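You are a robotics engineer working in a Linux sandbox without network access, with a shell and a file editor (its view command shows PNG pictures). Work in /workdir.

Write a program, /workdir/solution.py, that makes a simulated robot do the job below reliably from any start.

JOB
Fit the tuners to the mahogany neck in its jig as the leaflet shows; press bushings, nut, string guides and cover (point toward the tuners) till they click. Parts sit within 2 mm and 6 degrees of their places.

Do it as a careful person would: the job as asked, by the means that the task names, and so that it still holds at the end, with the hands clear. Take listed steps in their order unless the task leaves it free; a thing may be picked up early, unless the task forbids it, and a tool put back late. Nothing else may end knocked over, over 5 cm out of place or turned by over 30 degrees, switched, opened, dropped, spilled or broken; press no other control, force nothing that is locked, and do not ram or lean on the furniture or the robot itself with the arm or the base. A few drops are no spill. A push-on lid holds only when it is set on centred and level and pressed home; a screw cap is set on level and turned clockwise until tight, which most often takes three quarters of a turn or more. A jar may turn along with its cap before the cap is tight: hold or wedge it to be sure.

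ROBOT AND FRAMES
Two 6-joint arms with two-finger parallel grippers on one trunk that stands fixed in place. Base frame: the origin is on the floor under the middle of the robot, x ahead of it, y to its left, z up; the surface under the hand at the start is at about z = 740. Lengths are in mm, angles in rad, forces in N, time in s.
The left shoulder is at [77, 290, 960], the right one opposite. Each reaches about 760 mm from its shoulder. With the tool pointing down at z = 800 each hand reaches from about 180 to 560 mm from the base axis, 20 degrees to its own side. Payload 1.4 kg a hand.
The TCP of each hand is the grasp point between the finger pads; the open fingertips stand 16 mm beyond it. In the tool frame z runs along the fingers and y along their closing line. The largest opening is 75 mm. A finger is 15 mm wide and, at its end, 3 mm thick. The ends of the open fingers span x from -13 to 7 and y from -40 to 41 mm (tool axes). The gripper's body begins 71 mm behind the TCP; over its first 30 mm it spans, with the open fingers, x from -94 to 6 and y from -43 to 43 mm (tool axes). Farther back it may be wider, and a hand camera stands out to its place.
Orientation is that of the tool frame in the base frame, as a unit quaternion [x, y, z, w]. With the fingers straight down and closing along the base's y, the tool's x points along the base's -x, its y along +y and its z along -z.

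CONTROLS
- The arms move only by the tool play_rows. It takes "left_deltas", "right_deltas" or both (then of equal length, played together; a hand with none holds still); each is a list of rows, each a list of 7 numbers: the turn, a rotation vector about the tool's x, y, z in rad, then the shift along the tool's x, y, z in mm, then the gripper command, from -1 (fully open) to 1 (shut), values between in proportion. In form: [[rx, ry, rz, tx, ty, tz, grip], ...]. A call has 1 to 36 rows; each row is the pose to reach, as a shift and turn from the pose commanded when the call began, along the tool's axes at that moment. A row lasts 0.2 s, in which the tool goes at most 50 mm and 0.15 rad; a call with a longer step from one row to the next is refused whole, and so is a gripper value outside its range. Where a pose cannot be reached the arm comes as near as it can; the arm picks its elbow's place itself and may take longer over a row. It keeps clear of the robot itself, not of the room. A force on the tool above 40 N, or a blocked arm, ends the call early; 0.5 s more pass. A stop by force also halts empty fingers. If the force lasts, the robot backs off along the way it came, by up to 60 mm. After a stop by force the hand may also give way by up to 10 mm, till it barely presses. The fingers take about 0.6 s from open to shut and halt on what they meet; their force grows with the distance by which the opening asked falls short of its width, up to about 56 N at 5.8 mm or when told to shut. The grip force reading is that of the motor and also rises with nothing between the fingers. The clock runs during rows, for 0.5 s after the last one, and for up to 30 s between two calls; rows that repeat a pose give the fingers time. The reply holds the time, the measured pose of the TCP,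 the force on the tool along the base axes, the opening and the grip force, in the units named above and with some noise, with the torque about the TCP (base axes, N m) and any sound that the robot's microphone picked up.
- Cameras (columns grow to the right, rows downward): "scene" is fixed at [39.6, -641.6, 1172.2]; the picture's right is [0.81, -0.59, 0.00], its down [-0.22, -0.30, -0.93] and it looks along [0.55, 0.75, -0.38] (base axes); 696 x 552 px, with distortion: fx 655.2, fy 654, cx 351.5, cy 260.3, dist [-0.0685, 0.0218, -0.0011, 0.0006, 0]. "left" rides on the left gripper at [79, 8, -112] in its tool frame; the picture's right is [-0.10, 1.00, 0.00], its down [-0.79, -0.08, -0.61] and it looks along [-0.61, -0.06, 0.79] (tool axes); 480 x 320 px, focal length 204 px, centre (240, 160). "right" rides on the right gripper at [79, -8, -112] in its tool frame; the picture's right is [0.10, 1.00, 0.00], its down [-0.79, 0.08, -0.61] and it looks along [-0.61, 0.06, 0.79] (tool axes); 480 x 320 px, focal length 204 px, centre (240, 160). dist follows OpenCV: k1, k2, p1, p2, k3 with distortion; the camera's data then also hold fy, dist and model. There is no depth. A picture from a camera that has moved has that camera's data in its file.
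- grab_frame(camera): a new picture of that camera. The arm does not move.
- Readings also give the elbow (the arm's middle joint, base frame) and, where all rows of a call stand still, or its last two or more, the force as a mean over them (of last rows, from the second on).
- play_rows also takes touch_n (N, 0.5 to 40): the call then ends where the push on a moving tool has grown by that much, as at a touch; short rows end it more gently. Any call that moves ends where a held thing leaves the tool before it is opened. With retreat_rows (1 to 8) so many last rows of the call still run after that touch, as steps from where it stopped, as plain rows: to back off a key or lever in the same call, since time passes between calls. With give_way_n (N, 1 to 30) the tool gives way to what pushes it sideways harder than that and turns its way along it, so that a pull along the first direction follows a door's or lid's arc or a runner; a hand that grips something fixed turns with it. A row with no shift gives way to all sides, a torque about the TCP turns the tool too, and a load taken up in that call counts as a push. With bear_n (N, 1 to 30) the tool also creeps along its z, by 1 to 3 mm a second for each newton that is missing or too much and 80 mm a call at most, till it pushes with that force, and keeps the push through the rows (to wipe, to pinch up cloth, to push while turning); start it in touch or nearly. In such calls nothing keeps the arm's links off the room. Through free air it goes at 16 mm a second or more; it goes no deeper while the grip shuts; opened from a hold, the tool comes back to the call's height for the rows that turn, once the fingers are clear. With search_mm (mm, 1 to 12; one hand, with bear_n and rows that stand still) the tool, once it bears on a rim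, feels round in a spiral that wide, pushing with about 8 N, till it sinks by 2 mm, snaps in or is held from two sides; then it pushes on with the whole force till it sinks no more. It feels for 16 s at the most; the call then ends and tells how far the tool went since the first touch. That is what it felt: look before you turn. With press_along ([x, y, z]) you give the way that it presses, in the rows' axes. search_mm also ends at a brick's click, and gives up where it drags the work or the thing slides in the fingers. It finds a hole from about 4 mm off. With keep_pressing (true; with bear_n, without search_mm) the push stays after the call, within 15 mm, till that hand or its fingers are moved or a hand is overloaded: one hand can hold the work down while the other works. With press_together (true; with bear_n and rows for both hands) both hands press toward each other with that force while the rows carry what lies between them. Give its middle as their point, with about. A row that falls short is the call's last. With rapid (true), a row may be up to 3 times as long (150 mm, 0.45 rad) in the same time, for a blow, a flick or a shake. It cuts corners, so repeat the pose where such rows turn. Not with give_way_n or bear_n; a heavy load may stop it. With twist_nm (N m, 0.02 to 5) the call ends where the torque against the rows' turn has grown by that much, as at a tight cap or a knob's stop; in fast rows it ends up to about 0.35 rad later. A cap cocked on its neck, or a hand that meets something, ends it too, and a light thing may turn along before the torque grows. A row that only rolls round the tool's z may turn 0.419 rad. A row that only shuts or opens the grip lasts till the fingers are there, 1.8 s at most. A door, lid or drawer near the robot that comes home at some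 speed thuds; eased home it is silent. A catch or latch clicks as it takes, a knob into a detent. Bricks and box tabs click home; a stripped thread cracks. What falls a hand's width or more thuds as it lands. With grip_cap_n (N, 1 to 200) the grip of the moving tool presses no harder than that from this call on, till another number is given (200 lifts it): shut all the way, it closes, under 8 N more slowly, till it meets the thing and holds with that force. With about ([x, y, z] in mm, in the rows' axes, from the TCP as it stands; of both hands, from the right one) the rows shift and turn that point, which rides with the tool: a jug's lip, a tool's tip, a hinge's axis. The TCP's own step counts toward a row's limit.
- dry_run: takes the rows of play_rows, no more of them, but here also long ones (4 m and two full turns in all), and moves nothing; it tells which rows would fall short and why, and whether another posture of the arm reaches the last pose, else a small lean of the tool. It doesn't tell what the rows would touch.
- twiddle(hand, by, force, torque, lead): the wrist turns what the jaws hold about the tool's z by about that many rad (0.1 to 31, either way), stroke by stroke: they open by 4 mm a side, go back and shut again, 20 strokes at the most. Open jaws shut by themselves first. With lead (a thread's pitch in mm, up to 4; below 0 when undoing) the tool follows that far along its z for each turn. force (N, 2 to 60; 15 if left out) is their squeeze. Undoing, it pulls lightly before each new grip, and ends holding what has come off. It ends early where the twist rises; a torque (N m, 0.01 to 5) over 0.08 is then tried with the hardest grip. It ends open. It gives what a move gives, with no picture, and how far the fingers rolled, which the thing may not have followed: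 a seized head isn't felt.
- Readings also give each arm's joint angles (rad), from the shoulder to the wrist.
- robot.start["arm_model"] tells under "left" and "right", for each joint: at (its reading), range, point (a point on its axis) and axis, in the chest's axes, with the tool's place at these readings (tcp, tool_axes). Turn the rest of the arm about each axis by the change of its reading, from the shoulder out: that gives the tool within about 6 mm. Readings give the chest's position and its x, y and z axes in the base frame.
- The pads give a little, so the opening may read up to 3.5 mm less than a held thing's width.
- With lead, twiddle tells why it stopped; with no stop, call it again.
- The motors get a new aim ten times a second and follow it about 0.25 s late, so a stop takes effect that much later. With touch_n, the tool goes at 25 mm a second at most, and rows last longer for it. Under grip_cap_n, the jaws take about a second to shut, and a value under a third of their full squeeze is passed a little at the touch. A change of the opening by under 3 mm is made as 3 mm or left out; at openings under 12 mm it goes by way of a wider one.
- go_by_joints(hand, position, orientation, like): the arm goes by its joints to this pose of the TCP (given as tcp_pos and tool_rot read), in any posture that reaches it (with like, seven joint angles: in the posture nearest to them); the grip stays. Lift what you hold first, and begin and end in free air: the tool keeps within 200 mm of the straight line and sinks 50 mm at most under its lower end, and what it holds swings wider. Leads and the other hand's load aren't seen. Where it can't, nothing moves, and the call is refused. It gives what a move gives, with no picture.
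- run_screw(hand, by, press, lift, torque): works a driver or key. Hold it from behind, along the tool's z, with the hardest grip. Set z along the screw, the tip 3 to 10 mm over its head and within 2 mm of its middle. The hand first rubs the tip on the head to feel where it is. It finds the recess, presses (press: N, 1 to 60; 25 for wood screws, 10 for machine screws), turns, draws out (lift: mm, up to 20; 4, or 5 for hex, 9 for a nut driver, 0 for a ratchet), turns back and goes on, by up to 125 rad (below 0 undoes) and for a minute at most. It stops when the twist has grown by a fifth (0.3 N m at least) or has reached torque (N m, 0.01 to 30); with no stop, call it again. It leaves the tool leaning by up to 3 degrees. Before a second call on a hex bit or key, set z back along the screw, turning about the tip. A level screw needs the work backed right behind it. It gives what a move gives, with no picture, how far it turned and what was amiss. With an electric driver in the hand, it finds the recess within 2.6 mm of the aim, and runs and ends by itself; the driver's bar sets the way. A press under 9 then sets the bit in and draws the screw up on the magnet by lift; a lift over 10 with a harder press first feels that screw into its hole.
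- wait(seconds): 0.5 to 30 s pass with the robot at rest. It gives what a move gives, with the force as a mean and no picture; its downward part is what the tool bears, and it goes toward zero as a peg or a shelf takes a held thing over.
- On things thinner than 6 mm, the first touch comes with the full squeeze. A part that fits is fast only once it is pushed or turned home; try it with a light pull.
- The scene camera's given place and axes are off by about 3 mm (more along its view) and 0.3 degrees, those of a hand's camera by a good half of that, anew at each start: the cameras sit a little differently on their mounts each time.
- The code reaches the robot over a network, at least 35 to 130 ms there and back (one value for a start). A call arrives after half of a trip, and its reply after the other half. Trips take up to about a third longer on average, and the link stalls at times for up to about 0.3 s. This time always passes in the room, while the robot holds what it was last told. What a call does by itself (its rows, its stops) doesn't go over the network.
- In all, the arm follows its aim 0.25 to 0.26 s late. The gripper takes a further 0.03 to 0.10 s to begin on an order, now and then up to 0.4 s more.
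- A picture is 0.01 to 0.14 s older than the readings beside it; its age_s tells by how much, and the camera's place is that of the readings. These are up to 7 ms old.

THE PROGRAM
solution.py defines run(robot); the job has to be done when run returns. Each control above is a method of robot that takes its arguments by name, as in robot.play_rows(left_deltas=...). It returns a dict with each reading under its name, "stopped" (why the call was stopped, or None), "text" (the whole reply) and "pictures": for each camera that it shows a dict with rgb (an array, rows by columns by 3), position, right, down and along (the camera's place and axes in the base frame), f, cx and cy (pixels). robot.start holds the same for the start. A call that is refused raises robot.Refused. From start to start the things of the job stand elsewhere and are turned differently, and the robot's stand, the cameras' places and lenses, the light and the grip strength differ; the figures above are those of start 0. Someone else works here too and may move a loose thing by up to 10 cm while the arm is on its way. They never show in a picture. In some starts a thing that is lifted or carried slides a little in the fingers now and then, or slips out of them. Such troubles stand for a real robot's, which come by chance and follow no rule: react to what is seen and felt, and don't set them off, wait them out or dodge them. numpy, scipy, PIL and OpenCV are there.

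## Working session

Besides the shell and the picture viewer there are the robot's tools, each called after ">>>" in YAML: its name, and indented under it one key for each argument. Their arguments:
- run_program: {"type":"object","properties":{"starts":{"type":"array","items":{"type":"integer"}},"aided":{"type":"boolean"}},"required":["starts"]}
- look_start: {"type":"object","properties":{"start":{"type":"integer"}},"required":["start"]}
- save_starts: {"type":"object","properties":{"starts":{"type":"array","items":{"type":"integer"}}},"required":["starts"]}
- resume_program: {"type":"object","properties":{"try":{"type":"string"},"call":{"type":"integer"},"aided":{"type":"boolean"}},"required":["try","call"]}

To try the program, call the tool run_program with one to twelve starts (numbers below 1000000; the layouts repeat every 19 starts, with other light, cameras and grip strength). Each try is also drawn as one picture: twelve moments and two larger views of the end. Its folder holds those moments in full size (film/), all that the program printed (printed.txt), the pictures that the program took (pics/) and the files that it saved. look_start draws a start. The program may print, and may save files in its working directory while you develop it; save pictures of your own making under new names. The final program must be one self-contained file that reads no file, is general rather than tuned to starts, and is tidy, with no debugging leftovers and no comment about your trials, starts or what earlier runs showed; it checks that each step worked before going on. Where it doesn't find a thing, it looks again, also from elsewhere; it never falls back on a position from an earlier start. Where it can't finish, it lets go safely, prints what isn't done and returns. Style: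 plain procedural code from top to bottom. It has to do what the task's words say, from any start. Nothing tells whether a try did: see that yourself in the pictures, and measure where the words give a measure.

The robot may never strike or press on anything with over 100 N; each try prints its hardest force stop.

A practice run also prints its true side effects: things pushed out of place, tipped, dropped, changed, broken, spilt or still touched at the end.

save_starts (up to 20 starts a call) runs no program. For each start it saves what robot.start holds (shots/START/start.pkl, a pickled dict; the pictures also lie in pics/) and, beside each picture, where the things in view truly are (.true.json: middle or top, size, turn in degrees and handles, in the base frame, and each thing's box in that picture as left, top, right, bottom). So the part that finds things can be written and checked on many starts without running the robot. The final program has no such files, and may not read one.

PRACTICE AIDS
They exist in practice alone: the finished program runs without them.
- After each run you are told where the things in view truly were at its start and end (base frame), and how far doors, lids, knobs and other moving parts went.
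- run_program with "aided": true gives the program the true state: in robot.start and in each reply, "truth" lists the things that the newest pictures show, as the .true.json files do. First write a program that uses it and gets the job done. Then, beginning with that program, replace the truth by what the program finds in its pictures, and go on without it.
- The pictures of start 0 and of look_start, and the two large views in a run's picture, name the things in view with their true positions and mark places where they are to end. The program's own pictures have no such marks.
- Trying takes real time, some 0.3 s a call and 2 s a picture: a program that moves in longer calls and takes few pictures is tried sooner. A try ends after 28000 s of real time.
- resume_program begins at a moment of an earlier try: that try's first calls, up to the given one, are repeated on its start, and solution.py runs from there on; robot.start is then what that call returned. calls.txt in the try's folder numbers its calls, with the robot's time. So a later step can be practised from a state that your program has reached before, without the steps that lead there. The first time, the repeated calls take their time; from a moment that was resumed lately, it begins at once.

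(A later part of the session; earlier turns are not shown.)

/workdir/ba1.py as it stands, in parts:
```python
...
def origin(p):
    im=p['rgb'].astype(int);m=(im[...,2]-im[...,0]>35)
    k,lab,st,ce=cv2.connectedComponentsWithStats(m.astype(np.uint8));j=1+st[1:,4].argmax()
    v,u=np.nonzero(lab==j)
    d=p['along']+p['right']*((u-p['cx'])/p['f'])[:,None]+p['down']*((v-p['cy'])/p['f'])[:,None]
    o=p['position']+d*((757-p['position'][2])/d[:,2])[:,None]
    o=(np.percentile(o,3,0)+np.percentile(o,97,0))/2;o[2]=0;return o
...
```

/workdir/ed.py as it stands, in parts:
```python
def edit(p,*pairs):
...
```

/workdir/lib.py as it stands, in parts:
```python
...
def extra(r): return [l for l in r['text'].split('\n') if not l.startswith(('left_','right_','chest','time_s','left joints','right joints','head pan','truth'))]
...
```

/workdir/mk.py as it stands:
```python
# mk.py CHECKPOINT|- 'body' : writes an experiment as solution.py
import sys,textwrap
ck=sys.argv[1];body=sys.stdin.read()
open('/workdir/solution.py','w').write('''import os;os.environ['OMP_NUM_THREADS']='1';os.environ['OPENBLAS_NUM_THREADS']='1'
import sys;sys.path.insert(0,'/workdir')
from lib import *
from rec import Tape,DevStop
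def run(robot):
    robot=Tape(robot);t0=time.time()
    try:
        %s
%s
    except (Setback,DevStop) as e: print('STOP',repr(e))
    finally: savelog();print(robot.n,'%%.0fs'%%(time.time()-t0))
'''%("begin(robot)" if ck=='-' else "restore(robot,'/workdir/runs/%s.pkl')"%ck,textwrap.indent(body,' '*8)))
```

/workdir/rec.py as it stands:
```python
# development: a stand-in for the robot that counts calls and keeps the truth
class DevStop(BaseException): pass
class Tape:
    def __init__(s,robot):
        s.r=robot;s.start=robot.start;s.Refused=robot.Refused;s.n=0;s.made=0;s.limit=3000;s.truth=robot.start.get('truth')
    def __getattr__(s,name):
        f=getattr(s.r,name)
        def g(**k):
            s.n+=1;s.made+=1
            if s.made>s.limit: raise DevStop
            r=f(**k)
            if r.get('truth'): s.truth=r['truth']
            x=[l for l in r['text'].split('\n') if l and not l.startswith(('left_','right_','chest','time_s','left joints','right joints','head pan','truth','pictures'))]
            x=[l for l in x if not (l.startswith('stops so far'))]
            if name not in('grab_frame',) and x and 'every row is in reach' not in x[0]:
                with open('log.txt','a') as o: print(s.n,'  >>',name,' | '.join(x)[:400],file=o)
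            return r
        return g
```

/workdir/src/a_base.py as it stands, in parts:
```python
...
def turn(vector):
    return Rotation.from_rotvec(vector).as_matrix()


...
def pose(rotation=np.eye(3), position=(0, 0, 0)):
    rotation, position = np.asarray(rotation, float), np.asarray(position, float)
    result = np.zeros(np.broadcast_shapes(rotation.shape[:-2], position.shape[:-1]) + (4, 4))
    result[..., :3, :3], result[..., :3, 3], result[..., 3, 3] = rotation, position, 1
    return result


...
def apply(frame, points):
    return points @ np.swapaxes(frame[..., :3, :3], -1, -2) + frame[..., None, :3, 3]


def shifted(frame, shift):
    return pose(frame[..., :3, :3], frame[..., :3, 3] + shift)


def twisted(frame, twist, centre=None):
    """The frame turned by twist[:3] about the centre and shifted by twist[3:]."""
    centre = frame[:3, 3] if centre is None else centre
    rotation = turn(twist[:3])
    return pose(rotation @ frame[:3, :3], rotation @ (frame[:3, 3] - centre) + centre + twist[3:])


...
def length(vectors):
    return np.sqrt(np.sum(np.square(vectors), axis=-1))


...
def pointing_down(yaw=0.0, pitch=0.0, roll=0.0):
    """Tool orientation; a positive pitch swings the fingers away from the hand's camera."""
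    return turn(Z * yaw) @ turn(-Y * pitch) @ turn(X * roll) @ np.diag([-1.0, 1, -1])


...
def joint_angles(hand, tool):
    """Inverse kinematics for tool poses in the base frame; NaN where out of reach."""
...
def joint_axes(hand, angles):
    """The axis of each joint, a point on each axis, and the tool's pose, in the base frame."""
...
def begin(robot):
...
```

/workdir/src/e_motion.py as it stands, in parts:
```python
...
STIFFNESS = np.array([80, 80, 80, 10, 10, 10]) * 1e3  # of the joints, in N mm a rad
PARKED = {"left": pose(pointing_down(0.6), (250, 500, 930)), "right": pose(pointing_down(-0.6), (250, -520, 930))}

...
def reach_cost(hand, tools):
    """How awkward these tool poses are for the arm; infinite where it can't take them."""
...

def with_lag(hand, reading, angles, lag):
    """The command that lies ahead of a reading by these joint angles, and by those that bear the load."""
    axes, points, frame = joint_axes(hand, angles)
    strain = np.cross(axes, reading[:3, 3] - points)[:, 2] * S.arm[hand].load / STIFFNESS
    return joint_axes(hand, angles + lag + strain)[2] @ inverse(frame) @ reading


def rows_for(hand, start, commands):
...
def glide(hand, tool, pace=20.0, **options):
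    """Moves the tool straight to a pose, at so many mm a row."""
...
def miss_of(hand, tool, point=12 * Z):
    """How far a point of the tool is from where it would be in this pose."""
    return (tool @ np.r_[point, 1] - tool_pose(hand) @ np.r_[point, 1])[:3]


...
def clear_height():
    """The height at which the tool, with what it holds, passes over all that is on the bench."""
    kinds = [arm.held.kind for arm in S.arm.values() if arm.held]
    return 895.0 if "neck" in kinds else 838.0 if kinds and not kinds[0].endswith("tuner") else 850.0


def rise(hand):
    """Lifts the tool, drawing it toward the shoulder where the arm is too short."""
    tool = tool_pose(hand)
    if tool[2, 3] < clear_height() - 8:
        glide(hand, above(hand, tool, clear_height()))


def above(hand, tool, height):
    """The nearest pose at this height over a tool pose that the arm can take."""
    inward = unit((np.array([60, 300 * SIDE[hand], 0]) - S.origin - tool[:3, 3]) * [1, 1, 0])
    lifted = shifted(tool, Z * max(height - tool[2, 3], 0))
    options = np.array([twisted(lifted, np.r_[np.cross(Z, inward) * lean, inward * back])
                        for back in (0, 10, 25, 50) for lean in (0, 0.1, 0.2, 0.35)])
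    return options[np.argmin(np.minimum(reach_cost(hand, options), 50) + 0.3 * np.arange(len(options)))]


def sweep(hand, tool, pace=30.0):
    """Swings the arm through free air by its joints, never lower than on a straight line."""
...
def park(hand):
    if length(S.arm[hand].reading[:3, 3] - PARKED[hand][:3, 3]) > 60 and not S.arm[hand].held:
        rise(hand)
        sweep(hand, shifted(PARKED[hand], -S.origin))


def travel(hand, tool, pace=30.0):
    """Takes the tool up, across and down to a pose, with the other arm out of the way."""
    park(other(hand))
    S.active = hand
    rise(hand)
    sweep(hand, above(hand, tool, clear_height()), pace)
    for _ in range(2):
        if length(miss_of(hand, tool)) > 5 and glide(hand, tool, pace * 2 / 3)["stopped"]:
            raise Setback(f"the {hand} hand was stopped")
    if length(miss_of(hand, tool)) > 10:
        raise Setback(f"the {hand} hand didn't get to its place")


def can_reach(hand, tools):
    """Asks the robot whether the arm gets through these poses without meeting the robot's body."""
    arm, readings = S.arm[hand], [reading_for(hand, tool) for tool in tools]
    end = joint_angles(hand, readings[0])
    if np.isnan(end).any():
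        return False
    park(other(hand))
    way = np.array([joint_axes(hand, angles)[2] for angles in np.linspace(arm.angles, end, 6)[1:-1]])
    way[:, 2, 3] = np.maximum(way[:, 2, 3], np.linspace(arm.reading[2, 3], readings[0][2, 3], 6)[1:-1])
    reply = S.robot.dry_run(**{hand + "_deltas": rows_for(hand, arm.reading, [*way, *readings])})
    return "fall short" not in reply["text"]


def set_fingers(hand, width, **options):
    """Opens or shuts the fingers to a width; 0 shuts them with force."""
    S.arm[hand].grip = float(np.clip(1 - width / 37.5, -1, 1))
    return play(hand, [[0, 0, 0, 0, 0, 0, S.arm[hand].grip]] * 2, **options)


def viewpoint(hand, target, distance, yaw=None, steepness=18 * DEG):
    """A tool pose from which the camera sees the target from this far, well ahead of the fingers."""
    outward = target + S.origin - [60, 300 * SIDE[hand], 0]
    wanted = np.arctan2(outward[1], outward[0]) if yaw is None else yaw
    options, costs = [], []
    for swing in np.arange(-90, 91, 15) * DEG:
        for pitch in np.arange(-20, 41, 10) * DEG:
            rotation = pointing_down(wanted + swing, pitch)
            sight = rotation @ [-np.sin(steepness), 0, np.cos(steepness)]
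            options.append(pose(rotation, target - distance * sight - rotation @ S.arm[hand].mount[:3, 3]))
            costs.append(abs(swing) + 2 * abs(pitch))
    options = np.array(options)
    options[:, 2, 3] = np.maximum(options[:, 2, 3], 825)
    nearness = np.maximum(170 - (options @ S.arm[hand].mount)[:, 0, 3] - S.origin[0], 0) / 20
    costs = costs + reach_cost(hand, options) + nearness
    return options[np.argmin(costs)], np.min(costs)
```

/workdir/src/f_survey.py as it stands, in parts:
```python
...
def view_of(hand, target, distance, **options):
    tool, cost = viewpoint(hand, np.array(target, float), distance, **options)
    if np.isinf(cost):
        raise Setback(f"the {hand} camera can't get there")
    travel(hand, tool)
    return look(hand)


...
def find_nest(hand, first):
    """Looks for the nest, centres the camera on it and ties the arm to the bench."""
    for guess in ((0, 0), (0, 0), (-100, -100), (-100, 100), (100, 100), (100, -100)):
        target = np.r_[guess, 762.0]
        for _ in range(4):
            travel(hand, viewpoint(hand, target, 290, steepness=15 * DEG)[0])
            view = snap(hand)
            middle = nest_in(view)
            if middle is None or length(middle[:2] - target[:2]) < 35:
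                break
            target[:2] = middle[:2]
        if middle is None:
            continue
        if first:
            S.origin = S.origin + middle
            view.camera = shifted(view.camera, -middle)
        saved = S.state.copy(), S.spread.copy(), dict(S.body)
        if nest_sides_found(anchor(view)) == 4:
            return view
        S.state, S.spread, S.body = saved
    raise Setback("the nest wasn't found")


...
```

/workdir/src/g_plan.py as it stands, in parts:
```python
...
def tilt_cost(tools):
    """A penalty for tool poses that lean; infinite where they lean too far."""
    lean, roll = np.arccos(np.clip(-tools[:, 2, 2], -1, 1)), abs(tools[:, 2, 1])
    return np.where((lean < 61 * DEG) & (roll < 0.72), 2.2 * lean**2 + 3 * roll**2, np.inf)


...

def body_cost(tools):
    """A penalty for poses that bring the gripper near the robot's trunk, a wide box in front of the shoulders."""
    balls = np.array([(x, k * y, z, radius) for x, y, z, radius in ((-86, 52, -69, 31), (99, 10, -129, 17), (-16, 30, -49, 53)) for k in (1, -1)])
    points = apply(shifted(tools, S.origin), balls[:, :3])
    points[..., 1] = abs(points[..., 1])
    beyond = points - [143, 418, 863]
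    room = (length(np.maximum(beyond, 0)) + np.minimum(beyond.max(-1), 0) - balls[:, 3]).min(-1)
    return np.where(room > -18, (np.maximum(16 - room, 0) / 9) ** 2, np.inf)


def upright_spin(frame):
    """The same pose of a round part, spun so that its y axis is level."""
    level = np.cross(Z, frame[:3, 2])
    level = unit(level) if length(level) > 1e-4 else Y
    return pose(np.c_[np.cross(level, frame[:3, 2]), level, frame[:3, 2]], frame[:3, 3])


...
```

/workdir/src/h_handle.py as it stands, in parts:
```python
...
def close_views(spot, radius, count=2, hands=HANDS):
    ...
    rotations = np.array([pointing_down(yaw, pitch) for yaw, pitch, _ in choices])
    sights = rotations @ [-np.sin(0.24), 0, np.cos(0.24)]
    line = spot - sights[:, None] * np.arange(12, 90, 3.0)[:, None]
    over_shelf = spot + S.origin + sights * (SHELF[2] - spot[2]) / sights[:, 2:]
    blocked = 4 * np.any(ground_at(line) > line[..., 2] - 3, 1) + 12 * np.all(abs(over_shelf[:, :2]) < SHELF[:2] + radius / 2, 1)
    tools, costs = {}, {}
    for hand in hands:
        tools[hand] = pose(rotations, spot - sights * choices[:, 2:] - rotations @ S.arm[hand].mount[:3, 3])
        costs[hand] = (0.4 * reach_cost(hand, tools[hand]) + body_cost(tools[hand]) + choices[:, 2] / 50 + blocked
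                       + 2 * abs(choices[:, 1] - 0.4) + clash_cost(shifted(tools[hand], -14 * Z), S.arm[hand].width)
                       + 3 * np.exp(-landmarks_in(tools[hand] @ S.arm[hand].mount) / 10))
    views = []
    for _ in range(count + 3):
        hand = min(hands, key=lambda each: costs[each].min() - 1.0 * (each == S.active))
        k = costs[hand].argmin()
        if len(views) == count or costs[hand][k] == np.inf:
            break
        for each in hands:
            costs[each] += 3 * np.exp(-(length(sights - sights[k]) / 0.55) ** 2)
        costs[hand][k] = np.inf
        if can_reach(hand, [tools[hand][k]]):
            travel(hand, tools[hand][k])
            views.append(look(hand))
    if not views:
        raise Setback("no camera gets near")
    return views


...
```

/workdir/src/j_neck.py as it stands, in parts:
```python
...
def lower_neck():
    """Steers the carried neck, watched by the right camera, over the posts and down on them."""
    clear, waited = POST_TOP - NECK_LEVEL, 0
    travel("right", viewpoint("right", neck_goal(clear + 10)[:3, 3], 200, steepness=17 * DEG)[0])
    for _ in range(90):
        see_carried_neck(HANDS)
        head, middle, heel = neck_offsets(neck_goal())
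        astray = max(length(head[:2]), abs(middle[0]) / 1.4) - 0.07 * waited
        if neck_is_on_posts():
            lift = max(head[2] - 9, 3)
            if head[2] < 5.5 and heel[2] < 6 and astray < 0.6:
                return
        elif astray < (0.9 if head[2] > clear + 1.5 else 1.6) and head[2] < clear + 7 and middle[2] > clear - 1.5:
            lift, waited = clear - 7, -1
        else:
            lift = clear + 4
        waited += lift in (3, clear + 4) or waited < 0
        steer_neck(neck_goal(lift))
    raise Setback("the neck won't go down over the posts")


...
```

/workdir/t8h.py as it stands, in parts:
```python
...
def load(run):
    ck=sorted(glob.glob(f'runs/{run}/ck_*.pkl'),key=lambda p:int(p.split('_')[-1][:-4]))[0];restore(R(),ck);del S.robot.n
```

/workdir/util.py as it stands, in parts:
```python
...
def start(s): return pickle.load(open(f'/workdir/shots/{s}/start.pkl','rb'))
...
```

```bash
cd /workdir && sed -n 1,175p src/d_parts.py
```

```text
# ---------------------------------------------------------------- the parts' shapes

IVORY, BRASS, DARK, STEEL, MIRROR, SHADED = range(6)
PEGS = [(0, y, 3.0, 753.0) for y in np.linspace(-238, 4, 6)] + [(0, y, 4.5, 756.0) for y in (56, 104)]


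def sphere_directions(count):
    height = 1 - (2 * np.arange(count) + 1) / count
    angle = np.arange(count) * np.pi * (3 - 5**0.5)
    return np.c_[np.sqrt(1 - height**2) * np.cos(angle), np.sqrt(1 - height**2) * np.sin(angle), height]


SIGHTS = sphere_directions(300)


def solid(material, outline, levels, frame=np.eye(4)):
    """A convex solid: the outline, scaled and raised as each (scale, height) of the levels says."""
    rings = np.array([apply(frame, np.c_[np.array(outline) * scale, np.full(len(outline), height)]) for scale, height in levels])
    following = np.roll(rings, -1, 1)
    faces = list(np.stack([rings[:-1], following[:-1], following[1:], rings[1:]], 2).reshape(-1, 4, 3))
    faces += [rings[0, ::-1], rings[-1]]
    normals = np.array([unit(np.cross(face, np.roll(face, -1, 0)).sum(0)) for face in faces])
    offsets = np.array([face[0] @ normal for face, normal in zip(faces, normals)])
    return Record(material=material, faces=faces, normals=normals, offsets=offsets, corners=rings.reshape(-1, 3))


def turned_solid(material, levels, frame=np.eye(4)):
    return solid(material, circle(0, 0, 0.987, 0, 16)[:, :2], levels, frame)


def rounded(wide, long, radius):
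    angles = np.repeat(np.arange(4), 3) * 90 * DEG + np.tile([0, 45, 90], 4) * DEG
    signs = np.repeat([[1, 1], [-1, 1], [-1, -1], [1, -1]], 3, 0)
    return signs * [wide - radius, long - radius] + radius * np.c_[np.cos(angles), np.sin(angles)]


def block(material, x, y, wide, long, bottom, top):
    return solid(material, np.array(rectangle(x, y, wide, long, 0))[:, :2], [(1, bottom), (1, top)])


def hidden(solids, points, sights):
    """For each line of sight and each point, whether one of the solids is in the way."""
    result = np.zeros((len(sights), len(points)), bool)
    for body in solids:
        slope = (sights @ body.normals.T + 1e-7).astype(np.float32)[:, None]
        crossing = (body.offsets - 0.03 - points @ body.normals.T).astype(np.float32) / slope
        result |= np.where(slope < 0, crossing, 0).max(-1) < np.where(slope > 0, crossing, np.inf).min(-1)
    return result


def shape(solids, centre, spacing, **facts):
    """Samples of a part's surface and edges, and the directions from which each can be seen.

    Among the facts, spins counts the turns about z that look alike (0 for a round part), and rests lists
    the attitudes to set it down in: the direction that then points up, and how many degrees it may be off.
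    """
    skin, edges = [], []
    for body in solids:
        triangles = np.array([(face[0], face[k], face[k + 1], normal) for face, normal in zip(body.faces, body.normals)
                              for k in range(1, len(face) - 1)])
        first, second = triangles[:, 1] - triangles[:, 0], triangles[:, 2] - triangles[:, 0]
        areas = np.cumsum(length(np.cross(first, second)) / 2)
        count = np.arange(int(areas[-1] / spacing**2) + 1) + 0.5
        which = np.searchsorted(areas, count * areas[-1] / len(count))
        shares = np.outer(count, [0.7549, 0.5698]) % 1
        shares = np.where(shares.sum(1, keepdims=True) > 1, 1 - shares, shares)
        points = triangles[which, 0] + shares[:, :1] * first[which] + shares[:, 1:] * second[which]
        skin.append(np.c_[points, triangles[which, 3], np.full(len(count), body.material)])
        sides = {}
        for face, normal in zip(body.faces, body.normals):
            for start, end in zip(face, np.roll(face, -1, 0)):
                sides.setdefault(tuple(sorted((tuple(start), tuple(end)))), []).append(normal)
        for (start, end), normals in sides.items():
            step = np.subtract(end, start)
            count = max(round(length(step) / (1.5 * spacing)), 1)
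            if length(step) > 0.3:
                edges += [np.r_[start + step * (k + 0.5) / count, unit(step), normals[0], normals[1], length(step) / count]
                          for k in range(count)]
    skin, edges = np.vstack(skin), np.array(edges)
    skin_seen = ~hidden(solids, skin[:, :3] + 0.05 * skin[:, 3:6], SIGHTS)
    edge_seen = ~hidden(solids, edges[:, :3] + 0.05 * (edges[:, 6:9] + edges[:, 9:12]), SIGHTS)
    outer, outer_edges = skin_seen.any(0), edge_seen.any(0)
    corners = np.vstack([body.corners for body in solids])
    hull = np.vstack([corners[np.unique((corners @ SIGHTS.T).argmax(0))], skin[outer, :3][::outer.sum() // 70 + 1]])
    return Record(solids=solids, centre=np.array(centre, float), patch=spacing**2, skin=skin[outer], edges=edges[outer_edges],
                  skin_seen=skin_seen[:, outer], edge_seen=edge_seen[:, outer_edges], hull=hull,
                  radius=length(corners - centre).max(), **facts)


def with_up(up):
    """The shortest turn that makes this direction of a part point up."""
    axis = np.cross(unit(up), Z)
    return turn((unit(axis) if length(axis) > 1e-6 else X) * np.arccos(np.clip(unit(up)[2], -1, 1)))


def attitudes(resting, leaning, yaws):
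    """Orientations in which a part may lie, and for each whether it would rest so on level ground."""
    ups = np.array([with_up(np.array(up, float)) for up in [*resting, *leaning]])
    spins = turn(np.outer(np.radians(yaws), Z))
    return Record(rotations=(spins[None] @ ups[:, None]).reshape(-1, 3, 3), resting=unit(np.array(resting, float)),
                  level=np.repeat(np.arange(len(ups)) < len(resting), len(spins)))


def tipped(degrees, toward=(0,)):
    return [(np.sin(a) * np.cos(b), np.sin(a) * np.sin(b), np.cos(a)) for a in np.radians(degrees) for b in np.radians(toward)]


def tuner_shape(offset):
    """Origin under the post, x toward the button, whose shaft lies this far to the side."""
    shaft = pose(turn(Y * np.pi / 2), (0, offset, 5.4))
    solids = [solid(STEEL, rounded(9.8, 11.8, 3.5), [(1, 0), (1, 10.1)]), turned_solid(STEEL, [(4.1, 10.1), (4.1, 13.4)]),
              turned_solid(STEEL, [(2.9, 13.4), (2.9, 36.4)]), turned_solid(STEEL, [(1.55, 9.8), (1.55, 26.5)], shaft),
              solid(IVORY, rounded(6.95, 8.95, 4.6), [(1, 3.7), (1, 7.3)], pose(position=(33.25, offset, 0)))]
    side = np.sign(offset)
    leaning = tipped((18, 36), range(0, 360, 45)) + tipped((56, 80, 105), range(0, 360, 60))
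    return shape(solids, (33.5, offset, 5), 2.0, weight=(2, 0, 8), spins=1, colour=IVORY, scatter=5, rests=[(Z, 28)],
                 attitudes=attitudes([Z, X, side * Y], leaning, range(0, 360, 8)))


def part_shapes():
    bushing = [turned_solid(BRASS, [(4.55, 0), (4.55, 5.9)]), turned_solid(BRASS, [(7.04, 5.9), (7.04, 7.8), (6.5, 9)]),
               turned_solid(DARK, [(3.1, -0.08), (3.1, 9.08)])]
    guide = [turned_solid(STEEL, [(1.3, 0), (1.85, 0.8), (1.85, 6.4)]), turned_solid(STEEL, [(3.5, 6.4), (3.5, 12.5)]),
             turned_solid(STEEL, [(5.65, 12.5), (5.65, 15.8)])]
    nut = [block(IVORY, 0, 0, 21.5, 2.45, 0, 9.6)]
    cover = [block(DARK, 0, 0, 3.7, 10.65, 0, 6.1),
             solid(IVORY, [(0, -18.8), (7.1, -11.6), (10.6, 17.3), (-10.6, 17.3), (-7.1, -11.6)], [(1, 6.1), (1, 8.95)])]
    rolled_nut = [(x, *np.array(up)[[0, 2]]) for x in (-0.25, 0, 0.25) for up in tipped(range(-60, 91, 30))]
    return {
        "far tuner": tuner_shape(-6.0), "near tuner": tuner_shape(6.0),
        "bushing": shape(bushing, (0, 0, 6), 1.2, weight=(0, 0, 6), spins=0, colour=BRASS, scatter=4,
                         rests=[(Z, 20), (*tipped((63,)), 42)],
                         attitudes=attitudes(tipped((0, 63, 180)), tipped((15, 30, 45, 80, 95, 115, 135, 158)), range(0, 360, 15))),
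        "guide": shape(guide, (0, 0, 10), 1.1, weight=(0, 0, 11.5), spins=0, colour=STEEL, scatter=6, rests=[(*tipped((73,)), 40)],
                       attitudes=attitudes(tipped((73, 180)), tipped((0, 20, 40, 57, 90, 108, 128, 155)), range(0, 360, 12))),
        "nut": shape(nut, (0, 0, 5), 1.8, weight=(0, 0, 5), spins=2, colour=IVORY, scatter=10, rests=[(Z, 16), (Y, 36), (-Y, 36)],
                     attitudes=attitudes([Y, Z], rolled_nut, range(0, 180, 5))),
        "cover": shape(cover, (0, 0, 7.5), 1.7, weight=(0, 0, 6), spins=1, colour=IVORY, scatter=6,
                       rests=[(Z, 14), *((up, 60) for up in tipped((38, -38)))],
                       attitudes=attitudes([Z, -Z], tipped((14, 28, 42, 60), range(0, 360, 45)), range(0, 360, 10))),
    }


# ---------------------------------------------------------------- finding parts in pictures

MAP_CORNER, MAP_SIZE = np.array([-330, -450]), (660, 1130)
# Tones of the surfaces behind the parts, and how far they vary.
BACKDROP = {"mat": (0, 0, 0, 0.035, 0.035, 0.14), "wood": (0.53, -0.08, -0.2, 0.05, 0.06, 0.16),
            "jig": (0.43, -0.18, 0.45, 0.04, 0.07, 0.16), "nest": (-0.2, 0.62, -0.1, 0.1, 0.1, 0.2),
            "mahogany": (0.7, -0.06, -0.2, 0.08, 0.07, 0.2), "dim": (0.55, -0.15, -0.7, 0.16, 0.2, 0.4),
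            "any": (0.3, 0, 0, 2, 2, 2)}


def ground_blocks():
    """What parts may rest on, as (outline of the top, backdrop of top and sides), from low to high."""
    blocks = [(np.array(rectangle(x, 100, 250, 900, TABLE)), TABLE, "any", "any") for x in (TABLE_FRONT - 248, 465)]
    for name, top, side in (("strip", "wood", "dim"), ("board", "wood", "dim"), ("jig", "jig", "dim"),
                            ("nest", "nest", "nest"), ("cork", "dim", "dim")):
        body, *slab = SLABS[name]
        frame = S.body[body]
        blocks.append((apply(frame, np.array(rectangle(*slab))), 754 if slab[-1] > 754 else TABLE, top, side))
        if name == "strip":
            blocks += [(apply(frame, circle(*peg, 8)), 749, "jig", "dim") for peg in PEGS]
    head = [(k * x, y, HEAD_TOP) for k in (1, -1) for x, y in HEAD_SIDE] + [(k * 22, NUT_EDGE, HEAD_TOP) for k in (1, -1)]
    shank = [(k * neck_half_width(y), y, FINGERBOARD_TOP) for k in (1, -1) for y in (NUT_EDGE, NECK_END)]
    if S.cradle is not None:
        blocks.append((apply(S.cradle, np.array(rectangle(0, 235, 34, 312, 0))), TABLE, "any", "any"))
    if S.neck_known:
        neck = S.body["neck"]
        tops = ((head, "mahogany"), (rectangle(0, 101.5, 21.5, 4.4, 22), "dim"), (shank, "any"), (rectangle(0, 121, 21.5, 15, FINGERBOARD_TOP), "dim"))
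        blocks += [(apply(neck, np.array(outline)), neck[2, 3] + 13 * (name == "dim"), name, "dim" if name == "dim" else "any") for outline, name in tops]
    return blocks
```

```bash
cd /workdir && python - <<'E'
from ed import edit
edit('src/g_plan.py',(('def body_cost(tools):','def upright_spin'),''))
edit('src/e_motion.py',
('def with_lag(hand,','''def body_cost(tools, margin=0.0):
    """A penalty for poses that bring the gripper near the robot's trunk, a wide box in front of the shoulders."""
    balls = np.array([(x, k * y, z, radius) for x, y, z, radius in GRIPPER_BALLS for k in (1, -1)])
    points = apply(shifted(tools, S.origin), balls[:, :3])
    points[..., 1] = abs(points[..., 1])
    beyond = points - TRUNK
    room = (length(np.maximum(beyond, 0)) + np.minimum(beyond.max(-1), 0) - balls[:, 3]).min(-1) - margin
    return np.where(room > -4, (np.maximum(14 - room, 0) / 6) ** 2, np.inf)


def with_lag(hand,'''),
('PARKED = {','''TRUNK = np.array([157, 435, 865])
GRIPPER_BALLS = ((-81, 42, -68, 22), (87, 4, -123, 14), (-19, 29, -57, 39), (-46, 0, -166, 26), (-6, 32, -7, 18))
PARKED = {'''),
("np.minimum(reach_cost(hand, options), 50) + 0.3","np.minimum(reach_cost(hand, options) + 0.3 * body_cost(options), 50) + 0.3"),
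("""    nearness = np.maximum(170 - (options @ S.arm[hand].mount)[:, 0, 3] - S.origin[0], 0) / 20
    costs = costs + reach_cost(hand, options) + nearness
""","""    nearness = np.maximum(170 - (options @ S.arm[hand].mount)[:, 0, 3] - S.origin[0], 0) / 20
    costs = costs + reach_cost(hand, options) + body_cost(options, 10) + nearness
"""),
("def travel(hand, tool, pace=30.0):\n    \"\"\"Takes the tool up, across and down to a pose, with the other arm out of the way.","def travel(hand, tool, slack=10.0):\n    \"\"\"Takes the tool up, across and down to within so much of a pose, with the other arm out of the way."),
("above(hand, tool, clear_height()), pace)","above(hand, tool, clear_height()))"),
("glide(hand, tool, pace * 2 / 3)","glide(hand, tool)"),
("if length(miss_of(hand, tool)) > 10:","if length(miss_of(hand, tool)) > slack:"),
("""    reply = S.robot.dry_run(**{hand + "_deltas": rows_for(hand, arm.reading, [*way, *readings])})
""","""    start = with_lag(hand, arm.reading, arm.angles, arm.lag + arm.windup)
    reply = S.robot.dry_run(**{hand + "_deltas": rows_for(hand, start, [*way, *readings])})
"""),
)
edit('src/h_handle.py',("+ body_cost(tools[hand]) +","+ body_cost(tools[hand], 12) +"),("            travel(hand, tools[hand][k])\n","            travel(hand, tools[hand][k], np.inf)\n"))
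edit('src/f_survey.py',("    travel(hand, tool)\n    return look","    travel(hand, tool, np.inf)\n    return look"),("                travel(hand, tool)\n","                travel(hand, tool, np.inf)\n"),("steepness=15 * DEG)[0])","steepness=15 * DEG)[0], np.inf)"))
edit('src/j_neck.py',("steepness=17 * DEG)[0])","steepness=17 * DEG)[0], np.inf)"))
E
grep -n "travel(" src/*.py
python mk.py - <<'E'
begin(robot);S.parts=[]
for hand in HANDS:
    S.active=hand;park(hand)
hand='left';arm=S.arm[hand]
sweep(hand,pose(pointing_down(0),(330,250,880)-S.origin))
for width in (75,15):
  set_fingers(hand,width)
  for yaw,lean in ((0,0),(0,20),(0,35),(0,50),(90,0),(90,20),(90,40),(-90,20),(-90,40),(45,35),(-45,35)):
    R=turn(Y*lean*DEG)@pointing_down(yaw*DEG)
    lo,hi=130,300
    for _ in range(7):
        x=(lo+hi)/2;T=pose(R,(x,245,756))
        end=joint_angles(hand,T);way=np.array([joint_axes(hand,a)[2] for a in np.linspace(arm.angles,end,6)[1:-1]])
        r=robot.dry_run(**{hand+'_deltas':rows_for(hand,with_lag(hand,arm.reading,arm.angles,arm.lag),[*way,T])})
        if 'fall short' in r['text']: lo=x;why=extra(r)[0][28:75]
        else: hi=x
    xs=np.arange(130,300.);c=body_cost(shifted(pose(R,np.c_[xs,xs*0+245,xs*0+756]),-S.origin))
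    print(width,yaw,lean,round(hi),'model',xs[np.argmax(c<5.44)],why)
E
```

```text
src/e_motion.py:251:def travel(hand, tool, slack=10.0):
src/f_survey.py:9:    travel(hand, tool, np.inf)
src/f_survey.py:25:            travel(hand, viewpoint(hand, target, 290, steepness=15 * DEG)[0], np.inf)
src/f_survey.py:122:                travel(hand, tool, np.inf)
src/h_handle.py:38:            travel(hand, tools[hand][k], np.inf)
src/h_handle.py:173:    travel(hand, shifted(tool, (height + 4) * way))
src/h_handle.py:221:            travel(hand, shifted(tools[k], (height + 6) * Z))
src/j_neck.py:86:    travel("left", shifted(tool, -45 * tool[:3, 2]))
src/j_neck.py:145:    travel("right", viewpoint("right", neck_goal(clear + 10)[:3, 3], 200, steepness=17 * DEG)[0], np.inf)
src/k_fit.py:52:        travel(hand, shifted(tool, 24 * Z))
```

>>> run_program:
  starts: [2]
  aided: true

```text
start 2: the program ran to its end; ended at 32 s after 159 calls; force stops 0; side effects: none; picture: runs/049_start2/film.png
truly, at the start (base frame, mm): mahogany neck middle [483.0, 54.0, 777.0], turned -89.0 degrees; bass side tuner middle [189.0, -406.0, 761.0], turned 96.0 degrees; bass side tuner middle [268.0, -287.0, 767.0], turned -23.0 degrees; bass side tuner middle [509.0, -311.0, 758.0], turned -26.0 degrees; treble side tuner middle [252.0, -386.0, 767.0], turned -178.0 degrees; treble side tuner middle [345.0, -394.0, 767.0], turned 90.0 degrees; treble side tuner middle [463.0, -431.0, 767.0], turned -159.0 degrees; tuner bushing middle [246.0, 16.0, 744.0], turned -74.0 degrees; tuner bushing middle [247.0, -118.0, 744.0], turned 151.0 degrees; tuner bushing middle [229.0, 106.0, 753.0], turned 141.0 degrees; tuner bushing middle [182.0, -117.0, 746.0], turned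 107.0 degrees; tuner bushing middle [212.0, -167.0, 753.0], turned -90.0 degrees; tuner bushing middle [179.0, -181.0, 744.0], turned -90.0 degrees; bone nut middle [214.0, 244.0, 751.0], turned 86.0 degrees; truss rod cover middle [176.0, 192.0, 746.0], turned -119.0 degrees; string guide middle [243.0, 180.0, 744.0], turned 127.0 degrees
truly, at the end (base frame, mm): mahogany neck middle [483.0, 54.0, 777.0], turned -89.0 degrees; bass side tuner middle [268.0, -287.0, 767.0], turned -23.0 degrees; bass side tuner middle [509.0, -311.0, 758.0], turned -26.0 degrees; treble side tuner middle [252.0, -386.0, 767.0], turned -178.0 degrees; treble side tuner middle [345.0, -394.0, 767.0], turned 90.0 degrees; treble side tuner middle [463.0, -431.0, 767.0], turned -159.0 degrees; tuner bushing middle [246.0, 16.0, 744.0], turned -74.0 degrees; tuner bushing middle [247.0, -118.0, 744.0], turned 151.0 degrees; tuner bushing middle [229.0, 106.0, 753.0], turned 141.0 degrees; tuner bushing middle [182.0, -117.0, 746.0], turned 107.0 degrees; tuner bushing middle [212.0, -167.0, 753.0], turned -90.0 degrees; tuner bushing middle [179.0, -181.0, 744.0], turned -90.0 degrees; bone nut middle [214.0, 244.0, 751.0], turned 86.0 degrees; string guide middle [243.0, 180.0, 744.0], turned 127.0 degrees; string guide middle [244.0, 64.0, 744.0], turned -90.0 degrees; neck jig middle [342.0, 71.0, 755.0], turned -90.0 degrees
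75 0 0 200 model 245.0 row 5 (row 5: the arm would meet the robot's bo
75 0 20 153 model 167.0 row 5 (row 5: the arm would meet the robot's bo
75 0 35 141 model 167.0 row 5 (row 5: the arm would meet the robot's bo
75 0 50 131 model 166.0 row 5 (row 5: the arm would meet the robot's bo
75 90 0 223 model 226.0 row 5 (row 5: the arm would meet the robot's bo
75 90 20 202 model 204.0 row 5 (row 5: the arm would meet the robot's bo
75 90 40 188 model 196.0 row 5 (row 5: the arm would meet the robot's bo
75 -90 20 200 model 204.0 row 5 (row 5: the arm would meet the robot's bo
75 -90 40 188 model 196.0 row 5 (row 5: the arm would meet the robot's bo
75 45 35 180 model 187.0 row 5 (row 5: the arm would meet the robot's bo
75 -45 35 180 model 187.0 row 5 (row 5: the arm would meet the robot's bo
15 0 0 200 model 245.0 row 5 (row 5: the arm would meet the robot's bo
15 0 20 153 model 167.0 row 5 (row 5: the arm would meet the robot's bo
15 0 35 141 model 167.0 row 5 (row 5: the arm would meet the robot's bo
15 0 50 131 model 166.0 row 5 (row 5: the arm would meet the robot's bo
15 90 0 203 model 226.0 row 5 (row 5: the arm would meet the robot's bo
15 90 20 176 model 204.0 row 5 (row 5: the arm would meet the robot's bo
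15 90 40 158 model 196.0 row 5 (row 5: the arm would meet the robot's bo
15 -90 20 174 model 204.0 row 5 (row 5: the arm would meet the robot's bo
15 -90 40 158 model 196.0 row 5 (row 5: the arm would meet the robot's bo
15 45 35 158 model 187.0 row 5 (row 5: the arm would meet the robot's bo
15 -45 35 158 model 187.0 row 5 (row 5: the arm would meet the robot's bo
159 30s
```

```bash
cd /workdir && grep -n "SHELF" src/*.py | head -4; python mk.py - <<'E'
begin(robot);S.parts=[]
rng=np.random.default_rng(int(robot.start['right_tcp_pos'][0]*10));out=[]
for hand in HANDS:
    S.active=hand;park(hand)
def ask(hand,T):
    arm=S.arm[hand]
    end=joint_angles(hand,T);way=np.array([joint_axes(hand,a)[2] for a in np.linspace(arm.angles,end,6)[1:-1]])
    return robot.dry_run(**{hand+'_deltas':rows_for(hand,with_lag(hand,arm.reading,arm.angles,arm.lag),[*way,T])})
for hand in HANDS:
    sweep(hand,pose(pointing_down(0),(330,250*SIDE[hand],880)-S.origin));arm=S.arm[hand]
    if hand=='left':
        T=pose(turn(Y*40*DEG)@pointing_down(90*DEG),(172,245,756))
        for actual in (75,15):
            set_fingers(hand,actual)
            for cmd in (75,15):
                arm.grip=1-cmd/37.5;print(actual,cmd,'fall short' in ask(hand,T)['text'])
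    for width in (14,24,50):
        set_fingers(hand,width);n=0
        while n<110:
            T=pose(pointing_down(rng.uniform(-np.pi,np.pi),0),(rng.uniform(135,260),rng.uniform(-100,480)*SIDE[hand],rng.uniform(748,800) if rng.random()<.7 else rng.uniform(800,880)))
            T=twisted(T,np.r_[rng.normal(size=2)*.35+[0,.25],0,0,0,0]);B=shifted(T,-S.origin)[None]
            if not reach_cost(hand,B)[0]<4 or not tilt_cost(B)[0]<9 or not body_cost(B,-42)[0]<99 or body_cost(B)[0]==0: continue
            n+=1;out.append((hand,T,width,extra(ask(hand,T))))
    park(hand)
pickle.dump(out,open('body.pkl','wb'))
E
```

```text
src/b_views.py:14:SHELF = np.array([160.0, 456, 842])  # the front left corner of a shelf on the trunk, in the base frame
src/b_views.py:81:    fill(mask, silhouette(camera, SHELF * [(1, 1, 1), (1, -1, 1), (-1, -1, 1), (-1, 1, 1)] - S.origin), 1)
src/h_handle.py:20:    over_shelf = spot + S.origin + sights * (SHELF[2] - spot[2]) / sights[:, 2:]
src/h_handle.py:21:    blocked = 4 * np.any(ground_at(line) > line[..., 2] - 3, 1) + 12 * np.all(abs(over_shelf[:, :2]) < SHELF[:2] + radius / 2, 1)
```

>>> run_program:
  starts: [2,21]
  aided: true

```text
start 2: the program ran to its end; ended at 76 s after 678 calls; force stops 0; side effects: none; picture: runs/050_start2/film.png
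truly, at the start (base frame, mm): mahogany neck middle [483.0, 54.0, 777.0], turned -89.0 degrees; bass side tuner middle [189.0, -406.0, 761.0], turned 96.0 degrees; bass side tuner middle [268.0, -287.0, 767.0], turned -23.0 degrees; bass side tuner middle [509.0, -311.0, 758.0], turned -26.0 degrees; treble side tuner middle [252.0, -386.0, 767.0], turned -178.0 degrees; treble side tuner middle [345.0, -394.0, 767.0], turned 90.0 degrees; treble side tuner middle [463.0, -431.0, 767.0], turned -159.0 degrees; tuner bushing middle [246.0, 16.0, 744.0], turned -74.0 degrees; tuner bushing middle [247.0, -118.0, 744.0], turned 151.0 degrees; tuner bushing middle [229.0, 106.0, 753.0], turned 141.0 degrees; tuner bushing middle [182.0, -117.0, 746.0], turned 107.0 degrees; tuner bushing middle [212.0, -167.0, 753.0], turned -90.0 degrees; tuner bushing middle [179.0, -181.0, 744.0], turned -90.0 degrees; bone nut middle [214.0, 244.0, 751.0], turned 86.0 degrees; truss rod cover middle [176.0, 192.0, 746.0], turned -119.0 degrees; string guide middle [243.0, 180.0, 744.0], turned 127.0 degrees
truly, at the end (base frame, mm): mahogany neck middle [483.0, 54.0, 777.0], turned -89.0 degrees; bass side tuner middle [189.0, -406.0, 761.0], turned 96.0 degrees; bass side tuner middle [268.0, -287.0, 767.0], turned -23.0 degrees; bass side tuner middle [509.0, -311.0, 758.0], turned -26.0 degrees; treble side tuner middle [252.0, -386.0, 767.0], turned -178.0 degrees; treble side tuner middle [345.0, -394.0, 767.0], turned 90.0 degrees; treble side tuner middle [463.0, -431.0, 767.0], turned -159.0 degrees; tuner bushing middle [246.0, 16.0, 744.0], turned -74.0 degrees; tuner bushing middle [247.0, -118.0, 744.0], turned 151.0 degrees; tuner bushing middle [229.0, 106.0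, 753.0], turned 141.0 degrees; tuner bushing middle [182.0, -117.0, 746.0], turned 107.0 degrees; tuner bushing middle [212.0, -167.0, 753.0], turned -90.0 degrees; tuner bushing middle [179.0, -181.0, 744.0], turned -90.0 degrees; bone nut middle [214.0, 244.0, 751.0], turned 86.0 degrees; string guide middle [243.0, 180.0, 744.0], turned 127.0 degrees; string guide middle [244.0, 64.0, 744.0], turned -90.0 degrees
75 75 True
75 15 True
15 75 False
15 15 False
678 86s

start 21: the program ran to its end; ended at 103 s after 678 calls; force stops 0; side effects: none; picture: runs/050_start21/film.png
truly, at the start (base frame, mm): mahogany neck middle [483.0, 54.0, 777.0], turned -89.0 degrees; bass side tuner middle [189.0, -406.0, 761.0], turned 96.0 degrees; bass side tuner middle [268.0, -287.0, 767.0], turned -23.0 degrees; bass side tuner middle [509.0, -311.0, 758.0], turned -26.0 degrees; treble side tuner middle [252.0, -386.0, 767.0], turned -178.0 degrees; treble side tuner middle [345.0, -394.0, 767.0], turned 90.0 degrees; treble side tuner middle [463.0, -431.0, 767.0], turned -159.0 degrees; tuner bushing middle [246.0, 16.0, 744.0], turned -74.0 degrees; tuner bushing middle [247.0, -118.0, 744.0], turned 151.0 degrees; tuner bushing middle [229.0, 106.0, 753.0], turned 141.0 degrees; tuner bushing middle [182.0, -117.0, 746.0], turned 107.0 degrees; tuner bushing middle [212.0, -167.0, 753.0], turned -90.0 degrees; tuner bushing middle [179.0, -181.0, 744.0], turned -90.0 degrees; bone nut middle [214.0, 244.0, 751.0], turned 86.0 degrees; truss rod cover middle [176.0, 192.0, 746.0], turned -119.0 degrees; string guide middle [243.0, 180.0, 744.0], turned 127.0 degrees
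truly, at the end (base frame, mm): mahogany neck middle [483.0, 54.0, 777.0], turned -89.0 degrees; bass side tuner middle [189.0, -406.0, 761.0], turned 96.0 degrees; bass side tuner middle [268.0, -287.0, 767.0], turned -23.0 degrees; bass side tuner middle [509.0, -311.0, 758.0], turned -26.0 degrees; treble side tuner middle [252.0, -386.0, 767.0], turned -178.0 degrees; treble side tuner middle [345.0, -394.0, 767.0], turned 90.0 degrees; treble side tuner middle [463.0, -431.0, 767.0], turned -159.0 degrees; tuner bushing middle [246.0, 16.0, 744.0], turned -74.0 degrees; tuner bushing middle [247.0, -118.0, 744.0], turned 151.0 degrees; tuner bushing middle [229.0, 106.0, 753.0], turned 141.0 degrees; tuner bushing middle [182.0, -117.0, 746.0], turned 107.0 degrees; tuner bushing middle [212.0, -167.0, 753.0], turned -90.0 degrees; tuner bushing middle [179.0, -181.0, 744.0], turned -90.0 degrees; bone nut middle [214.0, 244.0, 751.0], turned 86.0 degrees; string guide middle [243.0, 180.0, 744.0], turned 127.0 degrees; string guide middle [244.0, 64.0, 744.0], turned -90.0 degrees
75 75 True
75 15 True
15 75 False
15 15 False
678 94s
```

```bash
cd /workdir && cat > t16.py <<'E'
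import pickle, numpy as np,os
from scipy.optimize import least_squares
T,H,bad,short,st=pickle.load(open('body48.pkl','rb'));W=np.full(len(T),75.)
D=sum([pickle.load(open(f'runs/050_start{s}/body.pkl','rb')) for s in (2,21)],[])
T=np.vstack([T,[d[1] for d in D]]);W=np.r_[W,[d[2] for d in D]];bad=np.r_[bad,[('row 5' in ' '.join(d[3])) or ', 5 (' in ' '.join(d[3]) for d in D]]
print(len(T),bad.mean())
def room(p,n,nf):
    hi=p[:3];lo=p[3]; b=p[4:].reshape(n,4)
    loc=np.broadcast_to(b[:,:3],(len(T),n,3)).copy();loc[:,n-nf:,1]+=W[:,None]/2
    loc=np.concatenate([loc,loc*[1,-1,1]],1)
    pts=loc@T[:,:3,:3].transpose(0,2,1)+T[:,None,:3,3]
    pts[...,1]=abs(pts[...,1]); be=pts-hi;be[...,2]=np.maximum(be[...,2],lo-pts[...,2])
    return np.linalg.norm(np.maximum(be,0),axis=-1)+np.minimum(be.max(-1),0)-np.tile(b[:,3],2)
y=np.where(bad,-1,1)
def res(p,n,nf,s,p0):
    d=room(p,n,nf); r=-np.log(np.exp(-np.clip(d,-60,200)/1.2).sum(1))*1.2
    return np.r_[np.sqrt(2*np.logaddexp(0,-y*r/s)+1e-9),0.02*(p-p0)]
for body,fing in (([(-81,42,-68,22),(87,4,-123,14),(-19,29,-80,25)],[(0,3,8,10),(-10,8,-25,18),(-25,10,-55,22)]),
                  ([(-81,35,-80,22),(87,4,-123,14),(-5,35,-80,20),(-46,0,-166,26)],[(0,3,8,10),(-10,8,-25,18),(-45,10,-60,15),(0,10,-60,15)])):
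    p0=np.r_[157,435,865,790,np.ravel(body+fing)].astype(float);n=len(body+fing);p=p0
    for s in (5,2.5,1.5):
        p=least_squares(res,p,args=(n,len(fing),s,p0),max_nfev=40,diff_step=None).x
    r=room(p,n,len(fing)).min(1)
    print(n,((r<0)!=bad).sum(),p[:4].round(),p[4:].reshape(n,4).round().tolist())
    print('  ',[ (lo,round(float(bad[(r>=lo)&(r<lo+3)].mean()),2)) for lo in range(-12,15,3)])
E
time python t16.py
```

```text
2460 0.483739837398374
6 161 [148. 428. 859. 801.] [[-94.0, 36.0, -70.0, 21.0], [88.0, 0.0, -127.0, 23.0], [-51.0, 0.0, -149.0, 41.0], [-2.0, -1.0, -2.0, 23.0], [10.0, 13.0, -36.0, 13.0], [-27.0, -9.0, -63.0, 52.0]]
   [(-12, 0.99), (-9, 0.98), (-6, 0.86), (-3, 0.62), (0, 0.35), (3, 0.13), (6, 0.05), (9, 0.03), (12, 0.02)]
8 130 [148. 425. 856. 802.] [[-101.0, 29.0, -50.0, 5.0], [87.0, 0.0, -126.0, 25.0], [-21.0, 11.0, -71.0, 45.0], [-52.0, 0.0, -150.0, 42.0], [-0.0, -0.0, 3.0, 21.0], [-15.0, -8.0, -35.0, 41.0], [-82.0, 13.0, -67.0, 26.0], [-11.0, 6.0, -61.0, 34.0]]
   [(-12, 1.0), (-9, 1.0), (-6, 0.92), (-3, 0.68), (0, 0.29), (3, 0.11), (6, 0.03), (9, 0.02), (12, 0.03)]
real	0m40.183s
user	0m49.848s
sys	0m9.768s
```

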